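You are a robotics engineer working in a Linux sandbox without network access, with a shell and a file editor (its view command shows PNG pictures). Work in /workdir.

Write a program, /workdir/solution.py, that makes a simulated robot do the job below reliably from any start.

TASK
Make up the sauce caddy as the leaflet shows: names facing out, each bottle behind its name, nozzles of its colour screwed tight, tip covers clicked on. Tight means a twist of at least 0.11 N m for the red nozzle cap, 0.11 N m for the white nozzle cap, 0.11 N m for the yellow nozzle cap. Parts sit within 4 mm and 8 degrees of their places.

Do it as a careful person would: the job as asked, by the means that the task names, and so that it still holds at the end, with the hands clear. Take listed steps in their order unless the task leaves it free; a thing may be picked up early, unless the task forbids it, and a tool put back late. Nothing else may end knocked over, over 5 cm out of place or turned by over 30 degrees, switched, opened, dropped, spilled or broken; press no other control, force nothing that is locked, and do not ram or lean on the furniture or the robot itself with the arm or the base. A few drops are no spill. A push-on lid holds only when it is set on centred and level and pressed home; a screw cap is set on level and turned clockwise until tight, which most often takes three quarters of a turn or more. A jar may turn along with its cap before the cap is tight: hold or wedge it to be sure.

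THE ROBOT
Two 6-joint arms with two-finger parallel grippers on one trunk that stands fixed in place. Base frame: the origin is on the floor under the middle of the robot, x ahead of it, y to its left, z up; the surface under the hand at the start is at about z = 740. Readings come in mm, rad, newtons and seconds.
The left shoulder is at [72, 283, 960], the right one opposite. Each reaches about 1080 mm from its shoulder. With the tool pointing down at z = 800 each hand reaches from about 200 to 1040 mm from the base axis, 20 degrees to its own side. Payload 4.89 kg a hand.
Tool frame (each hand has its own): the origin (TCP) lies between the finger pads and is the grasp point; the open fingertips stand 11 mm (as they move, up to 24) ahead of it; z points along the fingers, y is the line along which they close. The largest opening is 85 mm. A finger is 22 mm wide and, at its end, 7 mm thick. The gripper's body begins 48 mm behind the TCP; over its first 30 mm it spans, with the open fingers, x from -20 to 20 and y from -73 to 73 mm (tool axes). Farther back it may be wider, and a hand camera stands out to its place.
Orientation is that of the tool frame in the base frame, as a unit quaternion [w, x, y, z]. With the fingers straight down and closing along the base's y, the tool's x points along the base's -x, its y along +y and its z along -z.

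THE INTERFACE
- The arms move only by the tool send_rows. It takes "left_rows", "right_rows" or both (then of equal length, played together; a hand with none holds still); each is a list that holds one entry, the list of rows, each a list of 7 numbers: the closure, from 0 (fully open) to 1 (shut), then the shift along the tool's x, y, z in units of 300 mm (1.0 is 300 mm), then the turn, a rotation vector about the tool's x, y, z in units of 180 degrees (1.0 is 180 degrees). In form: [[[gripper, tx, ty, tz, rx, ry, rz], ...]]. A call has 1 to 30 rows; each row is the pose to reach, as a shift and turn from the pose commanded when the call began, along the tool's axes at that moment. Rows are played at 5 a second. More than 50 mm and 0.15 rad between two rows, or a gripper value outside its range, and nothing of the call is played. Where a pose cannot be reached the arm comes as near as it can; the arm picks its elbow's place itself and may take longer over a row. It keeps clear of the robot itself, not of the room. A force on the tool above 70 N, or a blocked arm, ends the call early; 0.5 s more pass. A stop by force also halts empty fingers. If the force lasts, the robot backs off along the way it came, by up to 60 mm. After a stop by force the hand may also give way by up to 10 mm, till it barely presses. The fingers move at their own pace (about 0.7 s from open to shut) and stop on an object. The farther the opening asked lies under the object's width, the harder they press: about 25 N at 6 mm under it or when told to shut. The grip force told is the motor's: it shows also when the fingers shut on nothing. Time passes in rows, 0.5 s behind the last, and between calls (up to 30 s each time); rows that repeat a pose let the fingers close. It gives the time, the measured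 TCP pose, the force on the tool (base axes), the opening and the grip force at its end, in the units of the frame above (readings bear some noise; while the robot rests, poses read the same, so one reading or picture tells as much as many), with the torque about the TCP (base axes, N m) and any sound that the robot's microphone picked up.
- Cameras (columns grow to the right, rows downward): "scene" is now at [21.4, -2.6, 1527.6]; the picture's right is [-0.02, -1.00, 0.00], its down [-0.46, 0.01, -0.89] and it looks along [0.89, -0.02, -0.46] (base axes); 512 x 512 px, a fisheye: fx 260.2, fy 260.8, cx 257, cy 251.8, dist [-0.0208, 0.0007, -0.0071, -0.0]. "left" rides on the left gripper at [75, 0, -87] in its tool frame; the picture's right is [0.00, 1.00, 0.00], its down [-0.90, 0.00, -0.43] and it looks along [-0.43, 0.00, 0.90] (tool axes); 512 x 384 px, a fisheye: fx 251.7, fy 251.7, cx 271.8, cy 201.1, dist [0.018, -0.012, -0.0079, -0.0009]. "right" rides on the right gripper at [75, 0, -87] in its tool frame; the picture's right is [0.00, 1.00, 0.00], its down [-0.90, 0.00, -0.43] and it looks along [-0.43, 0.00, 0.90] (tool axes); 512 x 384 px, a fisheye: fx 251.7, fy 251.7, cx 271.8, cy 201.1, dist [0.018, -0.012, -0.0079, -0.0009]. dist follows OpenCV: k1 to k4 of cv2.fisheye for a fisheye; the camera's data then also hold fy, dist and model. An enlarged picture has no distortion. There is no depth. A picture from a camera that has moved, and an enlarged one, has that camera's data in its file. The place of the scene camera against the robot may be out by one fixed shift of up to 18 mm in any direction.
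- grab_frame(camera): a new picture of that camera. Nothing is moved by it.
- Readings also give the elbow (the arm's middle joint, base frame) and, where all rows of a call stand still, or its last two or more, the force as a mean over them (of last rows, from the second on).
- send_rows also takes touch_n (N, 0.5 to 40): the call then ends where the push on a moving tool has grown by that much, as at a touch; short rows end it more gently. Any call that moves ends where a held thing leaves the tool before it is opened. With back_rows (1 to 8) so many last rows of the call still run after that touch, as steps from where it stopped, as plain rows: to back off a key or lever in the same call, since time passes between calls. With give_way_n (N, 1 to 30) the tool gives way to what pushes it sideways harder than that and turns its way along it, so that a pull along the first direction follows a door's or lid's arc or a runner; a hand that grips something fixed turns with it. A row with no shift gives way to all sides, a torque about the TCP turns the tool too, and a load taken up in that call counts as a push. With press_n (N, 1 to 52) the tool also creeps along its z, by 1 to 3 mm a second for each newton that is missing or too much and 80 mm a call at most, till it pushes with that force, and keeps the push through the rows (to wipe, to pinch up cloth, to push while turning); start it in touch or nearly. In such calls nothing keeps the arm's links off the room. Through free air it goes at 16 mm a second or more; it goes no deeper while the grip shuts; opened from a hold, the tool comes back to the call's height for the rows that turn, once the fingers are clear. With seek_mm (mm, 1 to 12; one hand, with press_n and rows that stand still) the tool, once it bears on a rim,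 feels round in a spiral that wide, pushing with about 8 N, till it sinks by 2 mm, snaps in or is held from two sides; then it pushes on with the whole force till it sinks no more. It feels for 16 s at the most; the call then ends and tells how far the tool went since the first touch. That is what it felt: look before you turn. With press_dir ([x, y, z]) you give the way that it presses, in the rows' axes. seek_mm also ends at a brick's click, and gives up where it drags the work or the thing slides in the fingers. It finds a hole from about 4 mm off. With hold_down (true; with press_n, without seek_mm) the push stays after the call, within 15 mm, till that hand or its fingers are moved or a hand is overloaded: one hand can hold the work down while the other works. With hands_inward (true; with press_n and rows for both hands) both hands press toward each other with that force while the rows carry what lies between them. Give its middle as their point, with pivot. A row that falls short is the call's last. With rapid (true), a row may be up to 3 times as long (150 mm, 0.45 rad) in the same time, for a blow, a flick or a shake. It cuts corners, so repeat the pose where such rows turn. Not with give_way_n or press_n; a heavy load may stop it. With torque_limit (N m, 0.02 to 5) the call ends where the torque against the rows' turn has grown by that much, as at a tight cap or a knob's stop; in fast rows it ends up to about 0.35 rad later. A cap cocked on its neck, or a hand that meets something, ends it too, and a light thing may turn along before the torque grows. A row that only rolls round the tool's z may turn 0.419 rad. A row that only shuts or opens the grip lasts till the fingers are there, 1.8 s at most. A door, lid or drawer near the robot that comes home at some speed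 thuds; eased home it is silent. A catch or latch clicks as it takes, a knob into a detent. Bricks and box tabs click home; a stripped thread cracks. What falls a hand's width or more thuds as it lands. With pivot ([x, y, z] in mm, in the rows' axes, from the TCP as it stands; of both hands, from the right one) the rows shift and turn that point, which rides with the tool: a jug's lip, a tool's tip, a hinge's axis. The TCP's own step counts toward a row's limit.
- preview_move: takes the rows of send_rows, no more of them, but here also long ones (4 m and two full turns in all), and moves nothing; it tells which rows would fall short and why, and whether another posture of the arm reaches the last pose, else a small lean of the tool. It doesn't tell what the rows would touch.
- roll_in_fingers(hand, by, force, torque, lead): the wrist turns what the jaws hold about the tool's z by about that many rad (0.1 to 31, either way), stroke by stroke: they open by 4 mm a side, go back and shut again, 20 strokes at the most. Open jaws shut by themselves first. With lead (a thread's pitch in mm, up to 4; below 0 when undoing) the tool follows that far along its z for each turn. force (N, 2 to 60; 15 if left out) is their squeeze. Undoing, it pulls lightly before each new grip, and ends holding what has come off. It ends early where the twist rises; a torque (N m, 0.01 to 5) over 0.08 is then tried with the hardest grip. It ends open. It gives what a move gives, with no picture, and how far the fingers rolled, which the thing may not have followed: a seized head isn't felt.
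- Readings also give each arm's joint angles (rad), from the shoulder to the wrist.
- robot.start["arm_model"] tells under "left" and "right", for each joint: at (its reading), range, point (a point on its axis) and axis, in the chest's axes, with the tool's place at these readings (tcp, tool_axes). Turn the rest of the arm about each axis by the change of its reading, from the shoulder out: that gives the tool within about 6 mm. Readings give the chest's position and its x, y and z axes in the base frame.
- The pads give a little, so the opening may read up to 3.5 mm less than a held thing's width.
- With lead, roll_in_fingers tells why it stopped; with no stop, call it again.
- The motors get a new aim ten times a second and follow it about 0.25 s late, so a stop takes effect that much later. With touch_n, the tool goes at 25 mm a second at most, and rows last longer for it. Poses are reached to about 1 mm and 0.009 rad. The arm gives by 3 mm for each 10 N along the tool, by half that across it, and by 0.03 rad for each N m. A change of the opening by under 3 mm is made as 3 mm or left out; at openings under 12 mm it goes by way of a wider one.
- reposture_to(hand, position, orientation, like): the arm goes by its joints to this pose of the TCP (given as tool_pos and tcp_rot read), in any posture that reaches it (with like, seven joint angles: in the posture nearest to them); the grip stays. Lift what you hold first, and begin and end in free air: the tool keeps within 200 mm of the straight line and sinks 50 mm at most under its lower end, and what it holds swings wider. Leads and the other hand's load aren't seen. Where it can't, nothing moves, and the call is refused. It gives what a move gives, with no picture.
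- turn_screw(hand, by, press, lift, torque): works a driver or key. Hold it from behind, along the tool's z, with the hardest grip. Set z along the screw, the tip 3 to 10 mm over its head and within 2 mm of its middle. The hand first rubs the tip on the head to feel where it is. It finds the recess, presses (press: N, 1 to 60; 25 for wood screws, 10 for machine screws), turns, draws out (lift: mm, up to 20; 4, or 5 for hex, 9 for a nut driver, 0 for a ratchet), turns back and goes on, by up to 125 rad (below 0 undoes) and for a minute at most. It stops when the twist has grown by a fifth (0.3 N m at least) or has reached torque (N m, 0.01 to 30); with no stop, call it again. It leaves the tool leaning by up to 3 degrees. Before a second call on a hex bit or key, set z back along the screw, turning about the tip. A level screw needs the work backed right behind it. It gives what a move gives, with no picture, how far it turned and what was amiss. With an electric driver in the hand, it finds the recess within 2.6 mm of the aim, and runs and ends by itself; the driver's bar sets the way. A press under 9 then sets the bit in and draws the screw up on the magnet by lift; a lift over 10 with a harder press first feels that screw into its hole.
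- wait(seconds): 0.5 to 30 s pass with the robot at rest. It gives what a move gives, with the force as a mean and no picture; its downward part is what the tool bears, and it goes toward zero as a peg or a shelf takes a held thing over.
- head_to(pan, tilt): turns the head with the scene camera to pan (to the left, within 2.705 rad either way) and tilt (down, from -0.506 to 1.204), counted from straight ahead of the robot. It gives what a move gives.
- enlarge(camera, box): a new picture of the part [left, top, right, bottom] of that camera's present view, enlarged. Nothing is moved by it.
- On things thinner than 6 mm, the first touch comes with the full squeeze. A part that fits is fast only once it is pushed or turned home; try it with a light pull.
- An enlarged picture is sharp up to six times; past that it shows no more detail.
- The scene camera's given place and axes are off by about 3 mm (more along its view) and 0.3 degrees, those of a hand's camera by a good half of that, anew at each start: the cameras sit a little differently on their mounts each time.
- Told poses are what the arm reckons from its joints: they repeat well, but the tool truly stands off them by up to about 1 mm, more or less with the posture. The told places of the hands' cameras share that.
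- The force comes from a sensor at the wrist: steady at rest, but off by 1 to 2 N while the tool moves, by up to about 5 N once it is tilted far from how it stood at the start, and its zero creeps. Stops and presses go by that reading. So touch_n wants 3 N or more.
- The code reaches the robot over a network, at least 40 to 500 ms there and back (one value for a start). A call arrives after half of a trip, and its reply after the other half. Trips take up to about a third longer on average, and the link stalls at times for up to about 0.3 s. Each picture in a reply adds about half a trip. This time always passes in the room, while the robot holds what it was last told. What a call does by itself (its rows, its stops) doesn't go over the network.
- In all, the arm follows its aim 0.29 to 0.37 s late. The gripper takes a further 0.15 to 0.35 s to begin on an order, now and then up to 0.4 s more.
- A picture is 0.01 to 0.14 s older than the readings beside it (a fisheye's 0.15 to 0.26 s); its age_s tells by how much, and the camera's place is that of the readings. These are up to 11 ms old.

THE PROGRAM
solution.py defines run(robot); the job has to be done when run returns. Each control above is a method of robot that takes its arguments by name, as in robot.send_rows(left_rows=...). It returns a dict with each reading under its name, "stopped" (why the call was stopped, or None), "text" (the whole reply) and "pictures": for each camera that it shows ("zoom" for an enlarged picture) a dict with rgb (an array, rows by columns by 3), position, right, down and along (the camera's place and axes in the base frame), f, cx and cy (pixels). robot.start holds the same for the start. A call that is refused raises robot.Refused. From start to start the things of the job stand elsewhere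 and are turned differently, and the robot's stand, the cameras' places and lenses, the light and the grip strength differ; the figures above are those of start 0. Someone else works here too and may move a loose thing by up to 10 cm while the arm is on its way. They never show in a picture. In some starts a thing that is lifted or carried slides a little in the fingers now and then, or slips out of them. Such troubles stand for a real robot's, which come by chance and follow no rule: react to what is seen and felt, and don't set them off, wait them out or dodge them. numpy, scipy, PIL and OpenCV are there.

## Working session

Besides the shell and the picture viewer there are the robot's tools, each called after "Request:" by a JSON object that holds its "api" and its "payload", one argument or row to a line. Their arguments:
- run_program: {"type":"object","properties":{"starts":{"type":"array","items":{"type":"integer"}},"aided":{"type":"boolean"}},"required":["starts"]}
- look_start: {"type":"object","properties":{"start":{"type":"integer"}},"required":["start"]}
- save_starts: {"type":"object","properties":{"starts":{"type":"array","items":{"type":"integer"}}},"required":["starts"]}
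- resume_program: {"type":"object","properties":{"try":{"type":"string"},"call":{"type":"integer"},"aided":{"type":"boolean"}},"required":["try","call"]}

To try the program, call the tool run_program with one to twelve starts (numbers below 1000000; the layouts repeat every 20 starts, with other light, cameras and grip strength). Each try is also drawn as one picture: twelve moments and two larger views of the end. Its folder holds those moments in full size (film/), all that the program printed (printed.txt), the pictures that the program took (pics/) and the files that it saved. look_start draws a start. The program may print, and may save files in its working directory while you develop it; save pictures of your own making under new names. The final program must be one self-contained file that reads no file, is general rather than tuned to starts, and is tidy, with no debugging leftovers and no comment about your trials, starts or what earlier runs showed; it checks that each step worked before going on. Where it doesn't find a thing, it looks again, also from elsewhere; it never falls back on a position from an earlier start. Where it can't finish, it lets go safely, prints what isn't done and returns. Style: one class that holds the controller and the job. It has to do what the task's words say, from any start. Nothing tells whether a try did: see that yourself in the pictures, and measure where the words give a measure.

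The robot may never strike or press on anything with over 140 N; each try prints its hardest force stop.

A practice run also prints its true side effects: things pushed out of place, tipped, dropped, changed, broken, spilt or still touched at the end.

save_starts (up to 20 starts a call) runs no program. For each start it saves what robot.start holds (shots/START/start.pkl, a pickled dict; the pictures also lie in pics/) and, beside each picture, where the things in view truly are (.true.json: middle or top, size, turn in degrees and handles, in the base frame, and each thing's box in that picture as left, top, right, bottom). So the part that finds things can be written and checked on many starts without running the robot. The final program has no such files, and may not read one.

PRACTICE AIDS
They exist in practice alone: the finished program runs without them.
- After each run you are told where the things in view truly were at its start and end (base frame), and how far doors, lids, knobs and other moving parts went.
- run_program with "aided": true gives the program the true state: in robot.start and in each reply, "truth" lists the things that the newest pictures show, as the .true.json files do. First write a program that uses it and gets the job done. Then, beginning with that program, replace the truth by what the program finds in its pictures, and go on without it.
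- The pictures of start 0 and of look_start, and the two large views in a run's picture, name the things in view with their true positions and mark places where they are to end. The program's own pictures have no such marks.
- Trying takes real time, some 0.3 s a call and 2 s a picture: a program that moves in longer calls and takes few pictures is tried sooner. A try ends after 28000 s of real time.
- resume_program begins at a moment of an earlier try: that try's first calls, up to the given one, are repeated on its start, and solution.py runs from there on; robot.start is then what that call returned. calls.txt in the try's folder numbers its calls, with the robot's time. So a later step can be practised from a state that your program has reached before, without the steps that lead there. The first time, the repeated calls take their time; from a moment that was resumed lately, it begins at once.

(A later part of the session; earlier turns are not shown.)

```bash
cd /workdir; ls; wc -l src/*.py; cat mkd.sh
```

```text
__pycache__
dev
mk.sh
mkd.sh
mont.py
pics
runs
shots
solution.py
src
start0
summ.py
v
  111 src/a_geom.py
   97 src/b_shapes.py
  177 src/c_vision.py
  132 src/d_find.py
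  173 src/e_reach.py
  775 src/f_job.py
  271 src/g_steps.py
 1736 total
#!/bin/bash
# debug build: mkd.sh [extra python lines]
cat src/[a-g]_*.py dev/dbg.py > solution.py; echo "$1" >> solution.py; python -m py_compile solution.py
```

```bash
cd /workdir; cat src/a_geom.py src/b_shapes.py src/c_vision.py
```

```text
"""Make up the sauce caddy: name strip, bottles, nozzle caps, tip covers, in the leaflet's order.

Lengths are in mm and angles in degrees unless a name says otherwise. A pose is a 4 x 4 matrix.
"""
import itertools
from collections import namedtuple
from functools import partial

import cv2
import numpy as np
from scipy.sparse import csr_matrix
from scipy.sparse.csgraph import dijkstra
from scipy.spatial import ConvexHull
from scipy.spatial.distance import cdist
from scipy.spatial.transform import Rotation

HANDS = ("right", "left")
COLOURS = ("red", "white", "yellow")
TABLE = 740.0
UP = np.array([0.0, 0.0, 1.0])


# ------------------------------------------------------------------ poses

def pose_at(xyz=(0, 0, 0), yaw=0.0, pitch=0.0):
    cy, sy = np.cos(np.radians(yaw)), np.sin(np.radians(yaw))
    cp, sp = np.cos(np.radians(pitch)), np.sin(np.radians(pitch))
    return np.array([[cy * cp, -sy, cy * sp, xyz[0]], [sy * cp, cy, sy * sp, xyz[1]],
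                     [-sp, 0, cp, xyz[2]], [0, 0, 0, 1.0]])


def tool_at(xyz, yaw=0.0, tilt=0.0):
    """Fingers down and closing level. Tilt swings the fingertips toward the heading yaw; the camera is behind."""
    return pose_at(xyz, yaw, 180.0 - tilt)


def heading_of(vector):
    return np.degrees(np.arctan2(vector[1], vector[0]))


def yaw_of(pose):
    return heading_of(np.cross(pose[:3, 1], UP))


def tilt_of(tool):
    ahead = pose_at(yaw=yaw_of(tool))[:3, 0]
    return np.degrees(np.arctan2(tool[:3, 2] @ ahead, -tool[2, 2]))


def lean_of(pose):
    return np.degrees(np.arccos(np.clip(pose[2, 2], -1, 1)))


def wrap(angle):
    return (angle + 180.0) % 360.0 - 180.0


def apply(pose, points):
    return np.asarray(points, float) @ pose[:3, :3].T + pose[:3, 3]


def shifted(pose, by):
    return pose_at(by) @ pose


def nudge(step):
    """Pose of a shift and a rotation vector (rad)."""
    pose = pose_at(step[:3])
    pose[:3, :3] = Rotation.from_rotvec(step[3:]).as_matrix()
    return pose


def swung(pose, axis, onto):
    """The pose turned about its origin the shortest way that brings one of its axes onto a direction."""
    turned = pose.copy()
    turned[:3, :3] = Rotation.align_vectors([onto], [pose[:3, axis]])[0].as_matrix() @ pose[:3, :3]
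    return turned


def step_of(pose):
    return np.r_[pose[:3, 3], Rotation.from_matrix(pose[:3, :3]).as_rotvec()]


inv = np.linalg.inv
norm = np.linalg.norm


# ------------------------------------------------------------------ shapes of the parts
# A shape has convex "solids" (point clouds) and further "edges" (rows of point and tangent).

def ring(radius, z, count=36, x=0.0):
    angle = np.arange(count) * 2 * np.pi / count
    return np.c_[x + radius * np.cos(angle), radius * np.sin(angle), np.full(count, float(z))]


def lathe(*profile):
    return np.vstack([ring(radius, z) for z, radius in profile])


def lattice(xs, ys, zs):
    return np.array(list(itertools.product(xs, ys, zs)), float)


def line(start, end, count):
    start, end = np.array(start, float), np.array(end, float)
    return np.c_[np.linspace(start, end, count), np.tile((end - start) / norm(end - start), (count, 1))]


def circle(radius, z, count=36, x=0.0):
    return np.c_[ring(radius, z, count, x), np.cross(UP, ring(1.0, 0, count))]


CADDY_HEIGHT, LEDGE_HEIGHT, CLIP_HEIGHT = 49.0, 10.0, 40.0
HOLE_PITCH, HOLE_RADIUS, HOLE_FLOOR = 72.0, 25.65, 9.0
STRIP_HEIGHT, STRIP_ON_REST, LABEL_PITCH = 55.0, 8.0, 67.3
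BOTTLE_HEIGHT, CAP_HEIGHT, COVER_HEIGHT, COVER_RADIUS = 142.0, 47.0, 19.0, 7.1


def rims(holes):
    return np.vstack([circle(HOLE_RADIUS, CADDY_HEIGHT, x=HOLE_PITCH * k) for k in holes])


# The caddy, the strip, its rest and the leaflet: x runs left to right as seen from the front, y to the back.
CADDY = {"solids": [lattice((-114.8, 114.8), (-39.9, 39.9), (0, CADDY_HEIGHT)),
                    lattice((-114.8, 114.8), (-49.5, 0), (0, LEDGE_HEIGHT)),
                    lattice((-113.5, -97), (-49.3, -40), (LEDGE_HEIGHT, CLIP_HEIGHT)),
                    lattice((97, 113.5), (-49.3, -40), (LEDGE_HEIGHT, CLIP_HEIGHT))],
         "edges": rims((-1, 0, 1))}
CADDY_FRONT = lattice((-112, 112), (-40,), (3, 46))
STRIP = {"solids": [lattice((-104, 104), (-2, 2), (0, STRIP_HEIGHT))],
         "edges": np.vstack([line((x, -1.3, STRIP_HEIGHT), (x, 1.3, STRIP_HEIGHT), 8) for x in (-104, 104)])}
REST = {"solids": [lattice((-65, 65), (-25, 25), (0, 8)), lattice((-65, 65), (-12, 12), (8, 26))]}
LEAFLET = {"solids": [np.vstack([lattice((-210, 210), (0, 193), (0,)), lattice((-210, 210), (96,), (265,))])]}
LEAFLET_FOOT = {"solids": [], "edges": np.vstack([
    line((190, 0, 0), (-190, 0, 0), 24), line((-210, 3, 8), (-210, 25, 69), 12), line((210, 25, 69), (210, 3, 8), 12)])}
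LABELS = {"solids": [lattice((x - 28.3, x + 28.3), (-2,), (11.5, 45.3)) for x in (-LABEL_PITCH, 0, LABEL_PITCH)]}
BOTTLE = {"solids": [lathe((0, 22), (3, 25), (116, 25), (128, 16.9)), lathe((128, 16.9), (141, 16.9), (BOTTLE_HEIGHT, 16))]}
CAP = {"solids": [lathe((0, 20.8), (16.2, 20.8), (17, 20)), lathe((17, 8), (35, 4)),
                  lathe((35, 4), (45.5, 4), (CAP_HEIGHT, 2.6))]}
COVER = {"solids": [lathe((0, 6.5), (0.5, COVER_RADIUS), (16, COVER_RADIUS), (COVER_HEIGHT, 4.8))]}
SHAPES = {"caddy": CADDY, "strip": STRIP, "rest": REST, "leaflet": LEAFLET, "bottle": BOTTLE, "cap": CAP, "cover": COVER}
OPEN_PADS = {"solids": [], "edges": np.vstack([
    part for s in (-1, 1) for part in (
        line((-11, s * 42.6, -22), (-11, s * 42.6, 4), 24), line((-6, s * 42.6, 11.1), (6, s * 42.6, 11.1), 14),
        line((11, s * 49.1, -1), (11, s * 49.1, 5), 8), line((9.4, s * 44, 9.5), (9.4, s * 48, 9.5), 8))])}


def kind_of(name):
    return name.split()[-1]


def shape_of(name):
    return SHAPES[kind_of(name)]


def middle_of(shape):
    corners = np.vstack(shape["solids"] or [shape["edges"][:, :3]])
    return (corners.min(0) + corners.max(0)) / 2


def centre_of(name, pose):
    return apply(pose, middle_of(shape_of(name)))


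def bottom_of(name, pose):
    return apply(pose, np.vstack(shape_of(name)["solids"]))[:, 2].min()


def grounded(name, pose, height=0.0):
    return shifted(pose, (height - bottom_of(name, pose)) * UP)


def fallen(name, yaws, rolls=(90,)):
    """The poses at the origin in which a part may lie on its side, or the strip on a face."""
    if name == "strip":
        leans = [nudge(np.radians((0, 0, 0, roll, 0, 0))) for roll in rolls]
    else:
        leans = [pose_at(pitch=pitch) for pitch in ((90, 120) if kind_of(name) == "cap" else (90,))]
    return [grounded(name, pose_at(yaw=yaw) @ lean) for lean in leans for yaw in yaws]


def settled(name, pose):
    """A measured pose set right: nothing sinks into the worktop, and a strip that is nearly flat on it is so."""
    if name == "strip" and centre_of(name, pose)[2] < TABLE + 7 and abs(pose[2, 2]) < 0.12 and abs(pose[2, 0]) < 0.025:
        level = swung(pose, 1, pose[2, 1] * UP)
        return grounded(name, shifted(level, centre_of(name, pose) - centre_of(name, level)), TABLE)
    return shifted(pose, max(0, TABLE - bottom_of(name, pose)) * UP)


def is_flat(name, pose):
    return name == "strip" and lean_of(pose) > 45


def tip_ahead(opening):
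    """How far the fingertips stand ahead of the TCP: they swing forward as they close."""
    return 11.1 + 57.2 * (np.cos(np.arcsin((opening / 2 - 5.1) / 57.2)) - np.cos(np.arcsin(37.5 / 57.2))) * 0.945


def finger_solids(opening):
    inner, tip = opening / 2, tip_ahead(opening)
    solids = [lattice((-20, 20), (-38, 38), (-48, -70))]
    for s in (-1, 1):
        solids.append(lattice((-11, 11), (s * inner, s * (inner + 7)), (tip, tip - 38)))
        solids.append(np.vstack([lattice((-8, 8), (s * (inner + 7), s * (inner + 13)), (tip - 17,)),
                                 lattice((-19, 19), (s * (inner + 1), s * (inner + 27)), (tip - 45,)),
                                 lattice((-19, 19), (s * 10, s * 70), (-68,))]))
    return solids


# ------------------------------------------------------------------ pictures
# A view is a picture without distortion: "camera" (pose: right, down, along), f, centre and rgb.

def make_view(picture, camera):
    rgb = cv2.GaussianBlur(picture["rgb"].astype(np.float32), (0, 0), 0.9)
    total = rgb.sum(2) + 30.0
    tones = np.dstack([0.3 * np.log(total), (rgb[..., 0] - rgb[..., 1]) / total * 1.5,
                       (rgb[..., 1] - rgb[..., 2]) / total * 1.5])
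    return {"camera": camera, "f": picture["f"], "centre": np.array([picture["cx"], picture["cy"]]),
            "rgb": rgb, "tones": tones.astype(np.float32)}


def camera_of(picture):
    camera = pose_at(picture["position"])
    camera[:3, :3] = Rotation.from_matrix(np.c_[picture["right"], picture["down"], picture["along"]]).as_matrix()
    return camera


def project(view, points):
    local = (np.asarray(points, float) - view["camera"][:3, 3]) @ view["camera"][:3, :3]
    return view["centre"] + view["f"] * local[..., :2] / np.maximum(local[..., 2:], 1.0)


def sample(image, pixels):
    pixels = np.asarray(pixels, np.float32)
    return cv2.remap(image, pixels[..., 0], pixels[..., 1], cv2.INTER_LINEAR)


def hull(pixels):
    """Indices of the corners of the convex outline, and the outward normal of each side."""
    corners = cv2.convexHull(pixels.astype(np.float32), returnPoints=False)[:, 0]
    sides = np.roll(pixels[corners], -1, 0) - pixels[corners]
    return corners, np.c_[sides[:, 1], -sides[:, 0]] / (norm(sides, axis=1, keepdims=True) + 1e-9)


def outside_by(pixels, cloud):
    corners, normals = hull(cloud)
    return (pixels @ normals.T - (cloud[corners] * normals).sum(1)).max(1)


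def behind(points, solid, eye):
    """Which of the points lie behind all the faces that the solid turns to the eye."""
    planes = ConvexHull(solid).equations
    facing = planes[planes[:, :3] @ eye + planes[:, 3] > 0]
    return (points @ facing[:, :3].T + facing[:, 3]).max(1, initial=0) < 1


def contour(view, shape, pose, blockers=()):
    """Points of the shape's visible edges (in its own frame), their pixels and normals, and the visible share."""
    clouds = [project(view, apply(pose, solid)) for solid in shape["solids"]]
    spacing = max(2.5, np.ptp(np.vstack(clouds), axis=0).sum() / 80) if clouds else 0
    points, normals = [], []
    for solid, cloud in zip(shape["solids"], clouds):
        corners, outward = hull(cloud)
        loop = np.r_[corners, corners[0]]
        run = np.r_[0, np.cumsum(norm(np.diff(cloud[loop], axis=0), axis=1))]
        at = np.arange(spacing / 2, run[-1], spacing)
        found = np.c_[tuple(np.interp(at, run, solid[loop, k]) for k in range(3))]
        pixels = project(view, apply(pose, found))
        free = np.ones(len(at), bool)
        for other in clouds:
            if other is not cloud:
                free &= outside_by(pixels, other) > 1.0
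        points.append(found[free])
        normals.append(outward[np.searchsorted(run, at) - 1][free])
    if "edges" in shape:
        start, tangent = shape["edges"][:, :3], shape["edges"][:, 3:]
        along = project(view, apply(pose, start + 0.2 * tangent)) - project(view, apply(pose, start))
        points.append(start)
        normals.append(np.c_[along[:, 1], -along[:, 0]] / (norm(along, axis=1, keepdims=True) + 1e-9))
    points, normals = np.vstack(points), np.vstack(normals)
    world, eye = apply(pose, points), view["camera"][:3, 3]
    pixels = project(view, world)
    seen = ((pixels > 4) & (pixels < np.array(view["rgb"].shape[1::-1]) - 5)).all(1)
    for blocker in blockers:
        if ((blocker - eye) @ view["camera"][:3, 2]).min() > 5:
            covered = outside_by(pixels, project(view, blocker)) < 3
            seen &= ~(covered & behind(world, blocker, eye)) if covered.any() else True
    return points[seen], pixels[seen], normals[seen], seen.sum() / max(1, len(seen))


def edge_offsets(view, pixels, normals, reach):
    """How far along each normal the clearest edge lies, and whether there is one."""
    steps = np.arange(-reach - 1.5, reach + 1.6, 0.5)
    profile = sample(view["tones"], pixels[:, None] + normals[:, None] * steps[:, None])
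    slope, steps = norm(profile[:, 4:] - profile[:, :-4], axis=2), steps[2:-2]
    before, middle, after = slope[:, :-2], slope[:, 1:-1], slope[:, 2:]
    peaks = middle * (middle >= before) * (middle >= after) * (1 - 0.5 * (steps[1:-1] / reach) ** 2)
    pick = np.arange(len(pixels)), peaks.argmax(1)
    bend = np.minimum(before[pick] - 2 * middle[pick] + after[pick], -1e-9)
    return steps[1:-1][pick[1]] + 0.25 * (before[pick] - after[pick]) / bend, peaks[pick] > 0.014


def best_shift(view, pixels, normals, reach):
    """Shift in the picture, within reach, that lays the contour best on edges, and the share of it that then does."""
    if "slopes" not in view:
        small = cv2.pyrDown(view["tones"])
        across, down = (cv2.Sobel(small, cv2.CV_32F, *order) / 4 for order in ((1, 0), (0, 1)))
        slopes = [norm(across * np.cos(a) + down * np.sin(a), axis=2) for a in np.arange(8) * np.pi / 8]
        view["slopes"] = [cv2.dilate((s * s / (s * s + 0.04 ** 2)).astype(np.float32), np.ones((3, 3))) + 0.3 * np.minimum(s, 0.3)
                          for s in slopes]
    half = int(reach / 2) + 1
    padded = [np.pad(s, half + 1) for s in view["slopes"]]
    bins = np.round(np.arctan2(normals[:, 1], normals[:, 0]) * 8 / np.pi).astype(int) % 8
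    score = sum(padded[b][v + 1:v + 2 * half + 2, u + 1:u + 2 * half + 2]
                for b, (u, v) in zip(bins, np.round(pixels / 2).astype(int))) / len(pixels)
    row, column = np.unravel_index(score.argmax(), score.shape)
    return 2.0 * np.array([column - half, row - half]), score.max()


def pixel_rates(view, pose, points, freedoms):
    """Pixel motion of the points for a unit of each freedom (rows of shift and turn in the shape's frame)."""
    here = project(view, apply(pose, points))
    return np.stack([(project(view, apply(pose @ nudge(f * 1e-3), points)) - here) * 1e3 for f in freedoms], -1)


def align(view, shape, pose, freedoms, search, blockers=()):
    """Slide the shape by up to search mm to where its contour matches; the first two freedoms do the sliding."""
    score = 0.0
    for reach in (search, search / 3):
        points, pixels, normals, _ = contour(view, shape, pose, blockers)
        if len(points) < 12:
            return pose, 0.0
        scale = view["f"] / norm(apply(pose, points.mean(0)) - view["camera"][:3, 3])
        shift, score = best_shift(view, pixels, normals, min(200, reach * scale))
        rates = pixel_rates(view, pose, points, freedoms[:2]).mean(0)
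        pose = pose @ nudge(np.linalg.lstsq(rates, shift, rcond=0.05)[0] @ freedoms[:2])
    return pose, score


def refine(views, shape, pose, freedoms, blockers=(), reaches=(9, 6, 4, 3, 2.5, 2.5)):
    """Fit the pose to the edges in the views. Each freedom is scaled to how far it is expected to go.

    Reaches count in pixels, or in quarters of a millimetre where those are larger.
    Returns the pose and the share of the visible contour that lies on an edge.
    """
    moved, match = np.zeros(len(freedoms)), 0.0
    for reach in reaches:
        rates, offsets, clear = [], [], []
        for view in views:
            points, pixels, normals, _ = contour(view, shape, pose, blockers)
            if len(points) >= 12:
                unit = max(1.0, 0.25 * view["f"] / norm(apply(pose, points.mean(0)) - view["camera"][:3, 3]))
                offset, found = edge_offsets(view, pixels, normals, reach * unit)
                rates.append(np.einsum("nk,nkf->nf", normals, pixel_rates(view, pose, points, freedoms)) / unit)
                offsets.append(offset / unit)
                clear.append(found)
        if not rates:
            return pose, 0.0
        rates, offsets, clear = np.vstack(rates), np.concatenate(offsets), np.concatenate(clear)
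        step = np.zeros(len(freedoms))
        for width in np.linspace(reach, max(0.7, reach / 4), 5):
            weighted = rates.T * clear / (1 + ((offsets - rates @ step) / width) ** 2) ** 2
            step = np.linalg.solve(weighted @ rates + np.eye(len(step)), weighted @ offsets - moved)
        pose, moved = pose @ nudge(step @ freedoms), moved + step
        match = np.mean(clear & (np.abs(offsets - rates @ step) < 1.5))
    return pose, match


def freedoms_of(pose, shifts=(), turns=(), about=None):
    """Freedoms of a shape at pose from shifts (mm) and turns (degrees, about a point) given in the base frame."""
    back = pose[:3, :3].T
    pivot = np.zeros(3) if about is None else apply(inv(pose), about)
    turns = [back @ np.radians(turn) for turn in turns]
    return np.array([np.r_[back @ shift, 0, 0, 0] for shift in shifts] + [np.r_[np.cross(pivot, t), t] for t in turns])


def calibrate(picture, mount):
    """The hand camera's true pose in the tool frame, from the outline of the open finger pads."""
    view = make_view(picture, mount)
    turns = np.degrees(0.003) * mount[:3, :3].T
    freedoms = freedoms_of(np.eye(4), 2.5 * mount[:3, :3].T, turns, mount[:3, 3])
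    starts = [align(view, OPEN_PADS, pose_at(depth * mount[:3, 2]), freedoms, 9) for depth in (-6, -3, 0, 3, 6)]
    pose, match = max((refine([view], OPEN_PADS, start, freedoms) for start, _ in starts), key=lambda fit: fit[1])
    return inv(pose) @ mount, match
```

```bash
cd /workdir; cat src/d_find.py src/e_reach.py
```

```text
# ------------------------------------------------------------------ finding things by their colour

def join_views(views):
    """One wide view from neighbouring views of one camera."""
    camera = pose_at(views[0]["camera"][:3, 3])
    camera[:3, :3] = Rotation.from_matrix([view["camera"][:3, :3] for view in views]).mean().as_matrix()
    wide = {"camera": camera, "f": views[0]["f"], "centre": np.array([600.0, 290.0])}
    rays = cast(wide, np.dstack(np.meshgrid(np.arange(1200.0), np.arange(580.0))))
    for key in ("rgb", "tones"):
        wide[key] = np.zeros((580, 1200, 3), np.float32)
    for view in views:
        pixels = project(view, camera[:3, 3] + 1000 * rays)
        inside = ((pixels > 0) & (pixels < np.array(view["rgb"].shape[1::-1]) - 1)).all(2)
        for key in ("rgb", "tones"):
            wide[key][inside] = sample(view[key], pixels)[inside]
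    return wide


def cast(view, pixels):
    local = (np.asarray(pixels, float) - view["centre"]) / view["f"]
    return local @ view["camera"][:3, :2].T + view["camera"][:3, 2]


def land(view, pixels, height):
    """Where the rays through the pixels reach a height."""
    rays, eye = cast(view, pixels), view["camera"][:3, 3]
    return eye + rays * (height - eye[2]) / np.minimum(rays[..., 2:], -1e-3)


def on_worktop(points):
    ahead, aside = points[..., 0], np.abs(points[..., 1])
    return (ahead > 330) & (ahead < 1200) & (aside < np.minimum(680, ahead + 120))


def silhouette(view, solids, grow=0):
    mask = np.zeros(view["rgb"].shape[:2], np.uint8)
    for solid in solids:
        if ((solid - view["camera"][:3, 3]) @ view["camera"][:3, 2]).min() > 5:
            pixels = project(view, solid)
            corners = np.round(pixels[hull(pixels)[0]]).astype(np.int32)
            cv2.fillConvexPoly(mask, corners, 1)
            if grow:
                cv2.polylines(mask, [corners], True, 1, 2 * grow)
    return mask > 0


def tints(view):
    """A mask for each colour, judged against the grey of the worktop."""
    if "tints" not in view:
        rgb = view["rgb"]
        rows, columns = np.mgrid[:rgb.shape[0]:4, :rgb.shape[1]:4]
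        spots, few = land(view, np.dstack([columns, rows]), TABLE), rgb[::4, ::4]
        grey = on_worktop(spots) & (few.min(2) > 0.6 * few.max(2)) & (few.mean(2) > 40)
        grey &= (spots[..., 0] > 550) & (spots[..., 0] < 1050) | (view["camera"][0, 3] > 200)
        rgb = (rgb + 1) / (np.median(few[grey], 0) if grey.any() else 100.0)
        hues = {"red": (0.36, 0.33), "yellow": (0.82, 0.25), "wood": (0.78, 0.56), "grey": (1.0, 0.95)}
        nearest = np.argmin([norm(rgb[..., 1:] / rgb[..., :1] - hue, axis=2) for hue in hues.values()], 0)
        masks, light = {name: nearest == k for k, name in enumerate(hues)}, rgb.mean(2)
        masks["white"] = masks["grey"] * np.clip((light - 1.15) / 0.2, 0, 1)
        masks["dark"] = np.clip((0.85 - rgb.max(2)) / 0.25, 0, 1)
        masks["grey"] = masks["grey"] * (1 - masks["white"] - masks["dark"])
        around = cv2.medianBlur(np.uint8(view["rgb"].max(2)), 201)
        masks["darker"] = np.clip((0.78 - view["rgb"].max(2) / (around + 1.0)) / 0.2, 0, 1)
        view["tints"] = masks
    return view["tints"]


def placed(view, pixel, shape, stance, caddy=None):
    """The pose that has the shape's middle at the pixel: on the caddy if that is given and there, else on the worktop.

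    The stance is that pose at the origin.
    """
    middle = apply(stance, middle_of(shape))
    raised = land(view, pixel, TABLE + CADDY_HEIGHT + middle[2])
    if caddy is not None and (np.abs(apply(inv(caddy), raised)[:2]) < (115, 40)).all():
        return shifted(stance, raised - middle)
    return shifted(stance, land(view, pixel, TABLE + middle[2]) - middle)


def spot(view, shape, stances, inside, outside, region, slack, caddy):
    """The pose, and its score, where evidence lies best just inside and outside the contour.

    Region tells where to try the stances, and slack how far off the contour may be.
    """
    reach, middle = int(view["f"] / 16), middle_of(shape)
    pad = 2 * reach
    inner, outer = np.pad(inside, pad), np.pad(outside, pad)

    def attempt(stance, pixel):
        pose = placed(view, pixel, shape, stance, caddy)
        _, pixels, normals, seen = contour(view, shape, pose)
        if seen < 0.4:
            return 0.0, stance, pixel
        margin = 0.6 + slack * view["f"] / norm(apply(pose, middle) - view["camera"][:3, 3])
        depths = np.resize([margin, 2.5 * margin], (len(pixels), 1))
        score = sum(image[v - reach:v + reach + 1, u - reach:u + reach + 1]
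                    for image, side in ((inner, -depths), (outer, margin))
                    for u, v in np.round(pixels + np.clip(side, -reach, reach) * normals + pad).astype(int))
        row, column = np.unravel_index(cv2.GaussianBlur(score, (0, 0), 1).argmax(), score.shape)
        return score[row, column] / len(pixels), stance, pixel + (column - reach, row - reach)

    pixels = np.argwhere(inside > 0.4)[:, ::-1]
    pixels = pixels[region(land(view, pixels, TABLE + apply(stances[0], middle)[2]))]
    cells, counts = np.unique(pixels // int(1.5 * reach), axis=0, return_counts=True)
    tried = [attempt(stance, pixel) for cell in cells[counts > 8]
             for pixel in [pixels[(pixels // int(1.5 * reach) == cell).all(1)].mean(0)] for stance in stances]
    tried = [attempt(stance, pixel) for _, stance, pixel in sorted(tried, key=lambda each: -each[0])[:8]]
    found = [(placed(view, pixel, shape, stance, caddy), score) for score, stance, pixel in tried]
    return max((each for each in found if region(apply(each[0], middle))), key=lambda each: each[1], default=(None, 0.0))


def detect(view, name, hidden=(), region=on_worktop, dropped=False, caddy=None):
    """Pose and score of the named thing in the view. Pixels of the hidden solids are no evidence."""
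    colour, _, kind = name.rpartition(" ")
    masks, free = tints(view), ~silhouette(view, hidden, 3)
    own = sum(masks[tint] for tint in {"caddy": ["wood"], "leaflet": ["white"], "strip": COLOURS}.get(kind, [colour]))
    inside, outside, slack = own - 0.5 * masks["grey"], -1.5 * own, 1.6
    shape, stances = {"solids": SHAPES[kind]["solids"]}, [np.eye(4)]
    if kind == "leaflet":
        shape, stances = LEAFLET_FOOT, [pose_at(yaw=yaw) for yaw in range(-126, -53, 4)]
    elif kind == "caddy":
        stances = [pose_at(yaw=yaw) for yaw in range(0, 360, 4)]
    elif kind == "strip" and dropped:
        stances = fallen(name, range(0, 180, 5), (90, 60, 120, 30, 150, 0))
        inside, outside, slack = masks["darker"], -masks["darker"], 2.4
    elif kind == "strip":
        shape, stances = LABELS, [pose_at((0, 0, STRIP_ON_REST), yaw) for yaw in range(-150, -29, 5)]
        inside, outside = 0.5 * (own - masks["dark"] - masks["grey"]), 1.2 * masks["dark"] - 0.6
    elif kind == "cover" or dropped:
        stances += fallen(name, {"cap": range(0, 360, 10), "bottle": range(0, 360, 6), "cover": range(0, 180, 20)}[kind])
    return spot(view, shape, stances, np.float32(inside * free), np.float32(outside * free), region, slack, caddy)

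# ------------------------------------------------------------------ reach and clearance
# Hands and loads are sets of balls (rows of x, y, z, radius). A stance is x, y, z, yaw, tilt of a tool.

FAR = 40.0
WRIST, TRUNK = 242.0, 70.0


def shoulder_of(hand):
    return np.array([60.0, 420.0 if hand == "left" else -420.0, 960.0])


def posture(hand, tools):
    """For each tool pose: the strain of the arm (infinite out of reach) and the balls of wrist and forearm."""
    shoulder, along, closing = shoulder_of(hand), tools[:, :3, 2], tools[:, :3, 1]
    side = np.sign(shoulder[1])
    wrist = tools[:, :3, 3] - WRIST * along
    away = wrist - shoulder
    swing = np.arctan2(away[:, 1], away[:, 0]) + side * np.arcsin(134 / np.maximum(norm(away[:, :2], axis=1), 135))
    outward = np.c_[np.cos(swing), np.sin(swing), 0 * swing]
    lateral = np.cross(UP, outward)
    link = np.cross(along, lateral)
    link /= norm(link, axis=1, keepdims=True) + 1e-9
    roll = np.degrees(np.arctan2((closing * link).sum(1), (closing * np.cross(link, along)).sum(1)))
    fold = np.degrees(np.arcsin(np.clip(side * (along * lateral).sum(1), -1, 1)))
    knuckle = wrist - 100 * link
    fore = knuckle + 134 * side * lateral
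    span = norm(fore - shoulder, axis=1)
    used = np.abs(np.c_[roll / 167, (span - 525) / 280, (fold + 7) / 62])
    strain = np.where(used.max(1) < 1, 0.3 * used[:, 0] + (used ** 8).sum(1), np.inf)
    rise = np.arcsin((fore - shoulder)[:, 2] / span) + np.arccos(np.clip((span ** 2 + 26800) / (850 * span), -1, 1))
    elbow = shoulder + 425 * (outward * np.cos(rise)[:, None] + UP * np.sin(rise)[:, None])
    centres = np.stack([wrist, knuckle] + [fore + share * (elbow - fore) for share in (0, 0.2, 0.4, 0.6)], 1)
    return strain, np.dstack([centres, np.broadcast_to([60, 80, 72, 60, 60, 60], centres.shape[:2])])


def hand_balls(opening):
    inner, tip, wide = opening / 2, tip_ahead(opening), 42 + opening / 8
    balls = [(0, 0, -95, 42), (0, 0, -130, 42), (0, 0, -165, 44), (0, 0, -200, 48), (75, 0, -103, 31), (-42, 0, -98, 29),
             (-42, 0, -125, 29), (0, 0, -66, 22)]
    for s in (-1, 1):
        balls += [(x, s * (inner + 3.5), tip - z, 3.5) for x in (-7.5, 7.5) for z in (3.5, 11)]
        balls += [(x, s * (inner + 7), tip - z, 7) for x in (-4.5, 4.5) for z in (20, 30)]
        balls += [(x, s * (inner + 14), tip - 45, 13) for x in (-6, 6)]
        balls += [(0, s * (inner / 2 + wide / 2), tip - 64, 20), (0, s * wide, -70, 21)]
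    return np.array(balls)


def load_balls(shape, pose):
    corners = np.vstack(shape["solids"])
    points = lattice(*[np.linspace(low, high, int((high - low) / 28) + 2) for low, high in zip(corners.min(0), corners.max(0))])
    return np.c_[apply(pose, points), np.zeros(len(points))]


def carried(tools, balls):
    centres = balls[:, :3] @ tools[:, :3, :3].transpose(0, 2, 1) + tools[:, None, :3, 3]
    return np.dstack([centres, np.broadcast_to(balls[:, 3], centres.shape[:2])])


def least_gap(balls, low, high, distance):
    """For each set of balls the gap, up to FAR, to something in the box from low to high."""
    flat = balls.reshape(-1, 4)
    near = np.flatnonzero(flat[:, 2] - flat[:, 3] < high[2] + FAR)
    for k in (0, 1):
        near = near[np.abs(flat[near, k] - (low[k] + high[k]) / 2) - flat[near, 3] < (high[k] - low[k]) / 2 + FAR]
    gaps = np.full(len(balls), FAR)
    np.minimum.at(gaps, near // balls.shape[1], distance(flat[near, :3]) - flat[near, 3])
    return gaps


def gap_to(balls, shape, pose):
    if "planes" not in shape:
        shape["planes"] = [np.unique(ConvexHull(solid).equations.round(3), axis=0) for solid in shape["solids"]]

    def distance(points):
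        local, distances = apply(inv(pose), points), []
        for solid, planes in zip(shape["solids"], shape["planes"]):
            boxed = norm(np.maximum(0, np.maximum(solid.min(0) - local, local - solid.max(0))), axis=1)
            flat = (local @ planes[:, :3].T + planes[:, 3]).max(1)
            distances.append(np.where(flat > 0, np.maximum(flat, boxed), flat))
        return np.min(distances, 0)

    corners = apply(pose, np.vstack(shape["solids"]))
    return least_gap(balls, corners.min(0), corners.max(0), distance)


def gap_between(balls, others):
    centres, radii = others[:, :3], others[:, 3:]
    return least_gap(balls, (centres - radii).min(0), (centres + radii).max(0),
                     lambda points: (cdist(centres, points) - radii).min(0))


def stance_of(hand, tool):
    """The tool's stance, with the yaw unwrapped the way that the wrist can roll."""
    away = tool[:2, 3] - WRIST * tool[:2, 2] - shoulder_of(hand)[:2]
    facing = heading_of(away) + np.degrees(np.sign(shoulder_of(hand)[1]) * 134 / norm(away))
    return np.r_[tool[:3, 3], facing + wrap(yaw_of(tool) - facing), tilt_of(tool)]


def tools_of(stances):
    stances = np.reshape(stances, (-1, 5))
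    tools = np.tile(np.eye(4), (len(stances), 1, 1))
    tools[:, :3, :3] = Rotation.from_euler("ZY", stances[:, 3:] * (1, -1) + (0, 180), degrees=True).as_matrix()
    tools[:, :3, 3] = stances[:, :3]
    return tools


def eased(rows):
    """Shares of a move of that many full rows, starting and ending gently."""
    speeds = np.minimum(np.minimum(*[np.arange(1, int(rows) + 4)[::way] for way in (1, -1)]) / 3, 1)
    return np.cumsum(speeds) / speeds.sum() if rows > 0.4 else np.ones(1)


def effort_of(changes, pace):
    """How many rows the changes of stance take."""
    return np.maximum(norm(changes[..., :3], axis=-1) / pace, norm(changes[..., 3:], axis=-1) / 7)


def paced(way, pace):
    """The tool poses along a way through stances, call by call."""
    run = np.r_[0, np.cumsum(effort_of(np.diff(way, axis=0), pace))]
    calls = int(run[-1] / 20) + 1
    for call in range(calls):
        at = (call + eased(run[-1] / calls)) * run[-1] / calls
        yield tools_of(np.transpose([np.interp(at, run, column) for column in np.transpose(way)]))


def stances_round(start, end, turning):
    """A grid of stances round the straight way: along it, aside and in height; and where its ends are in the grid.

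    Turning gives the yaw and tilt as shares of the way, each with its values.
    """
    shares, angles = turning
    level = (end - start)[:2] if norm((end - start)[:2]) > 1 else np.array([1.0, 0.0])
    count = int(max(norm(level) / 30, norm(np.diff(angles, axis=0), axis=1).sum() / 9)) + 2
    beyond = np.array([30, 60, 90]) / norm(level)
    along = np.r_[-beyond[::-1], np.linspace(0, 1, count), 1 + beyond]
    heights = np.unique(np.r_[start[2], end[2], TABLE + np.array([55, 80, 105, 130, 160, 190, 220, 255, 295, 345, 400])])
    grid = np.zeros((len(along), 15, len(heights), 5))
    grid[..., :2] = start[:2] + along[:, None, None, None] * level
    grid[..., :2] += np.arange(-7, 8)[:, None, None] * 30 * np.array([-level[1], level[0]]) / norm(level)
    grid[..., 2] = heights
    grid[..., 3:] = np.transpose([np.interp(along, shares, column) for column in np.transpose(angles)])[:, None, None]
    return grid, (3, 7, np.searchsorted(heights, start[2])), (count + 2, 7, np.searchsorted(heights, end[2]))


def turnings(start, end):
    """Ways to get from one yaw and tilt to the other: evenly, by way of fingers down, late, early."""
    first, last = start[3:], end[3:]
    yield (0, 1), (first, last)
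    yield (0, 0.3, 0.7, 1), (first, first * (1, 0), last * (1, 0), last)
    yield (0, 0.6, 1), (first, first, last)
    yield (0, 0.4, 1), (first, last, last)


def cheapest_way(grid, tolls, first, last):
    """The stances from the first place in the grid to the last for the least toll, corners rounded; or None."""
    index, stances = np.arange(tolls.size).reshape(tolls.shape), grid.reshape(-1, 5)
    padded = np.pad(np.where(np.isfinite(tolls), index, -1), 1, constant_values=-1)
    blocks = np.lib.stride_tricks.sliding_window_view(padded, (3, 3, 3)).reshape(-1, 27)[:, 13:]
    here, there = np.repeat(blocks[:, 0], 13), blocks[:, 1:].ravel()
    here, there = here[(here >= 0) & (there >= 0)], there[(here >= 0) & (there >= 0)]
    weights = (tolls.ravel()[here] + tolls.ravel()[there]) * (effort_of(stances[here] - stances[there], 25) + 1e-3)
    graph = csr_matrix((weights, (here, there)), (tolls.size, tolls.size))
    before = dijkstra(graph, directed=False, indices=index[last], return_predecessors=True)[1]
    path = [index[first]]
    while before[path[-1]] >= 0:
        path.append(before[path[-1]])
    if path[-1] != index[last]:
        return None
    way = stances[path]
    way[1:-1] = (way[:-2] + 2 * way[1:-1] + way[2:]) / 4
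    return way
```

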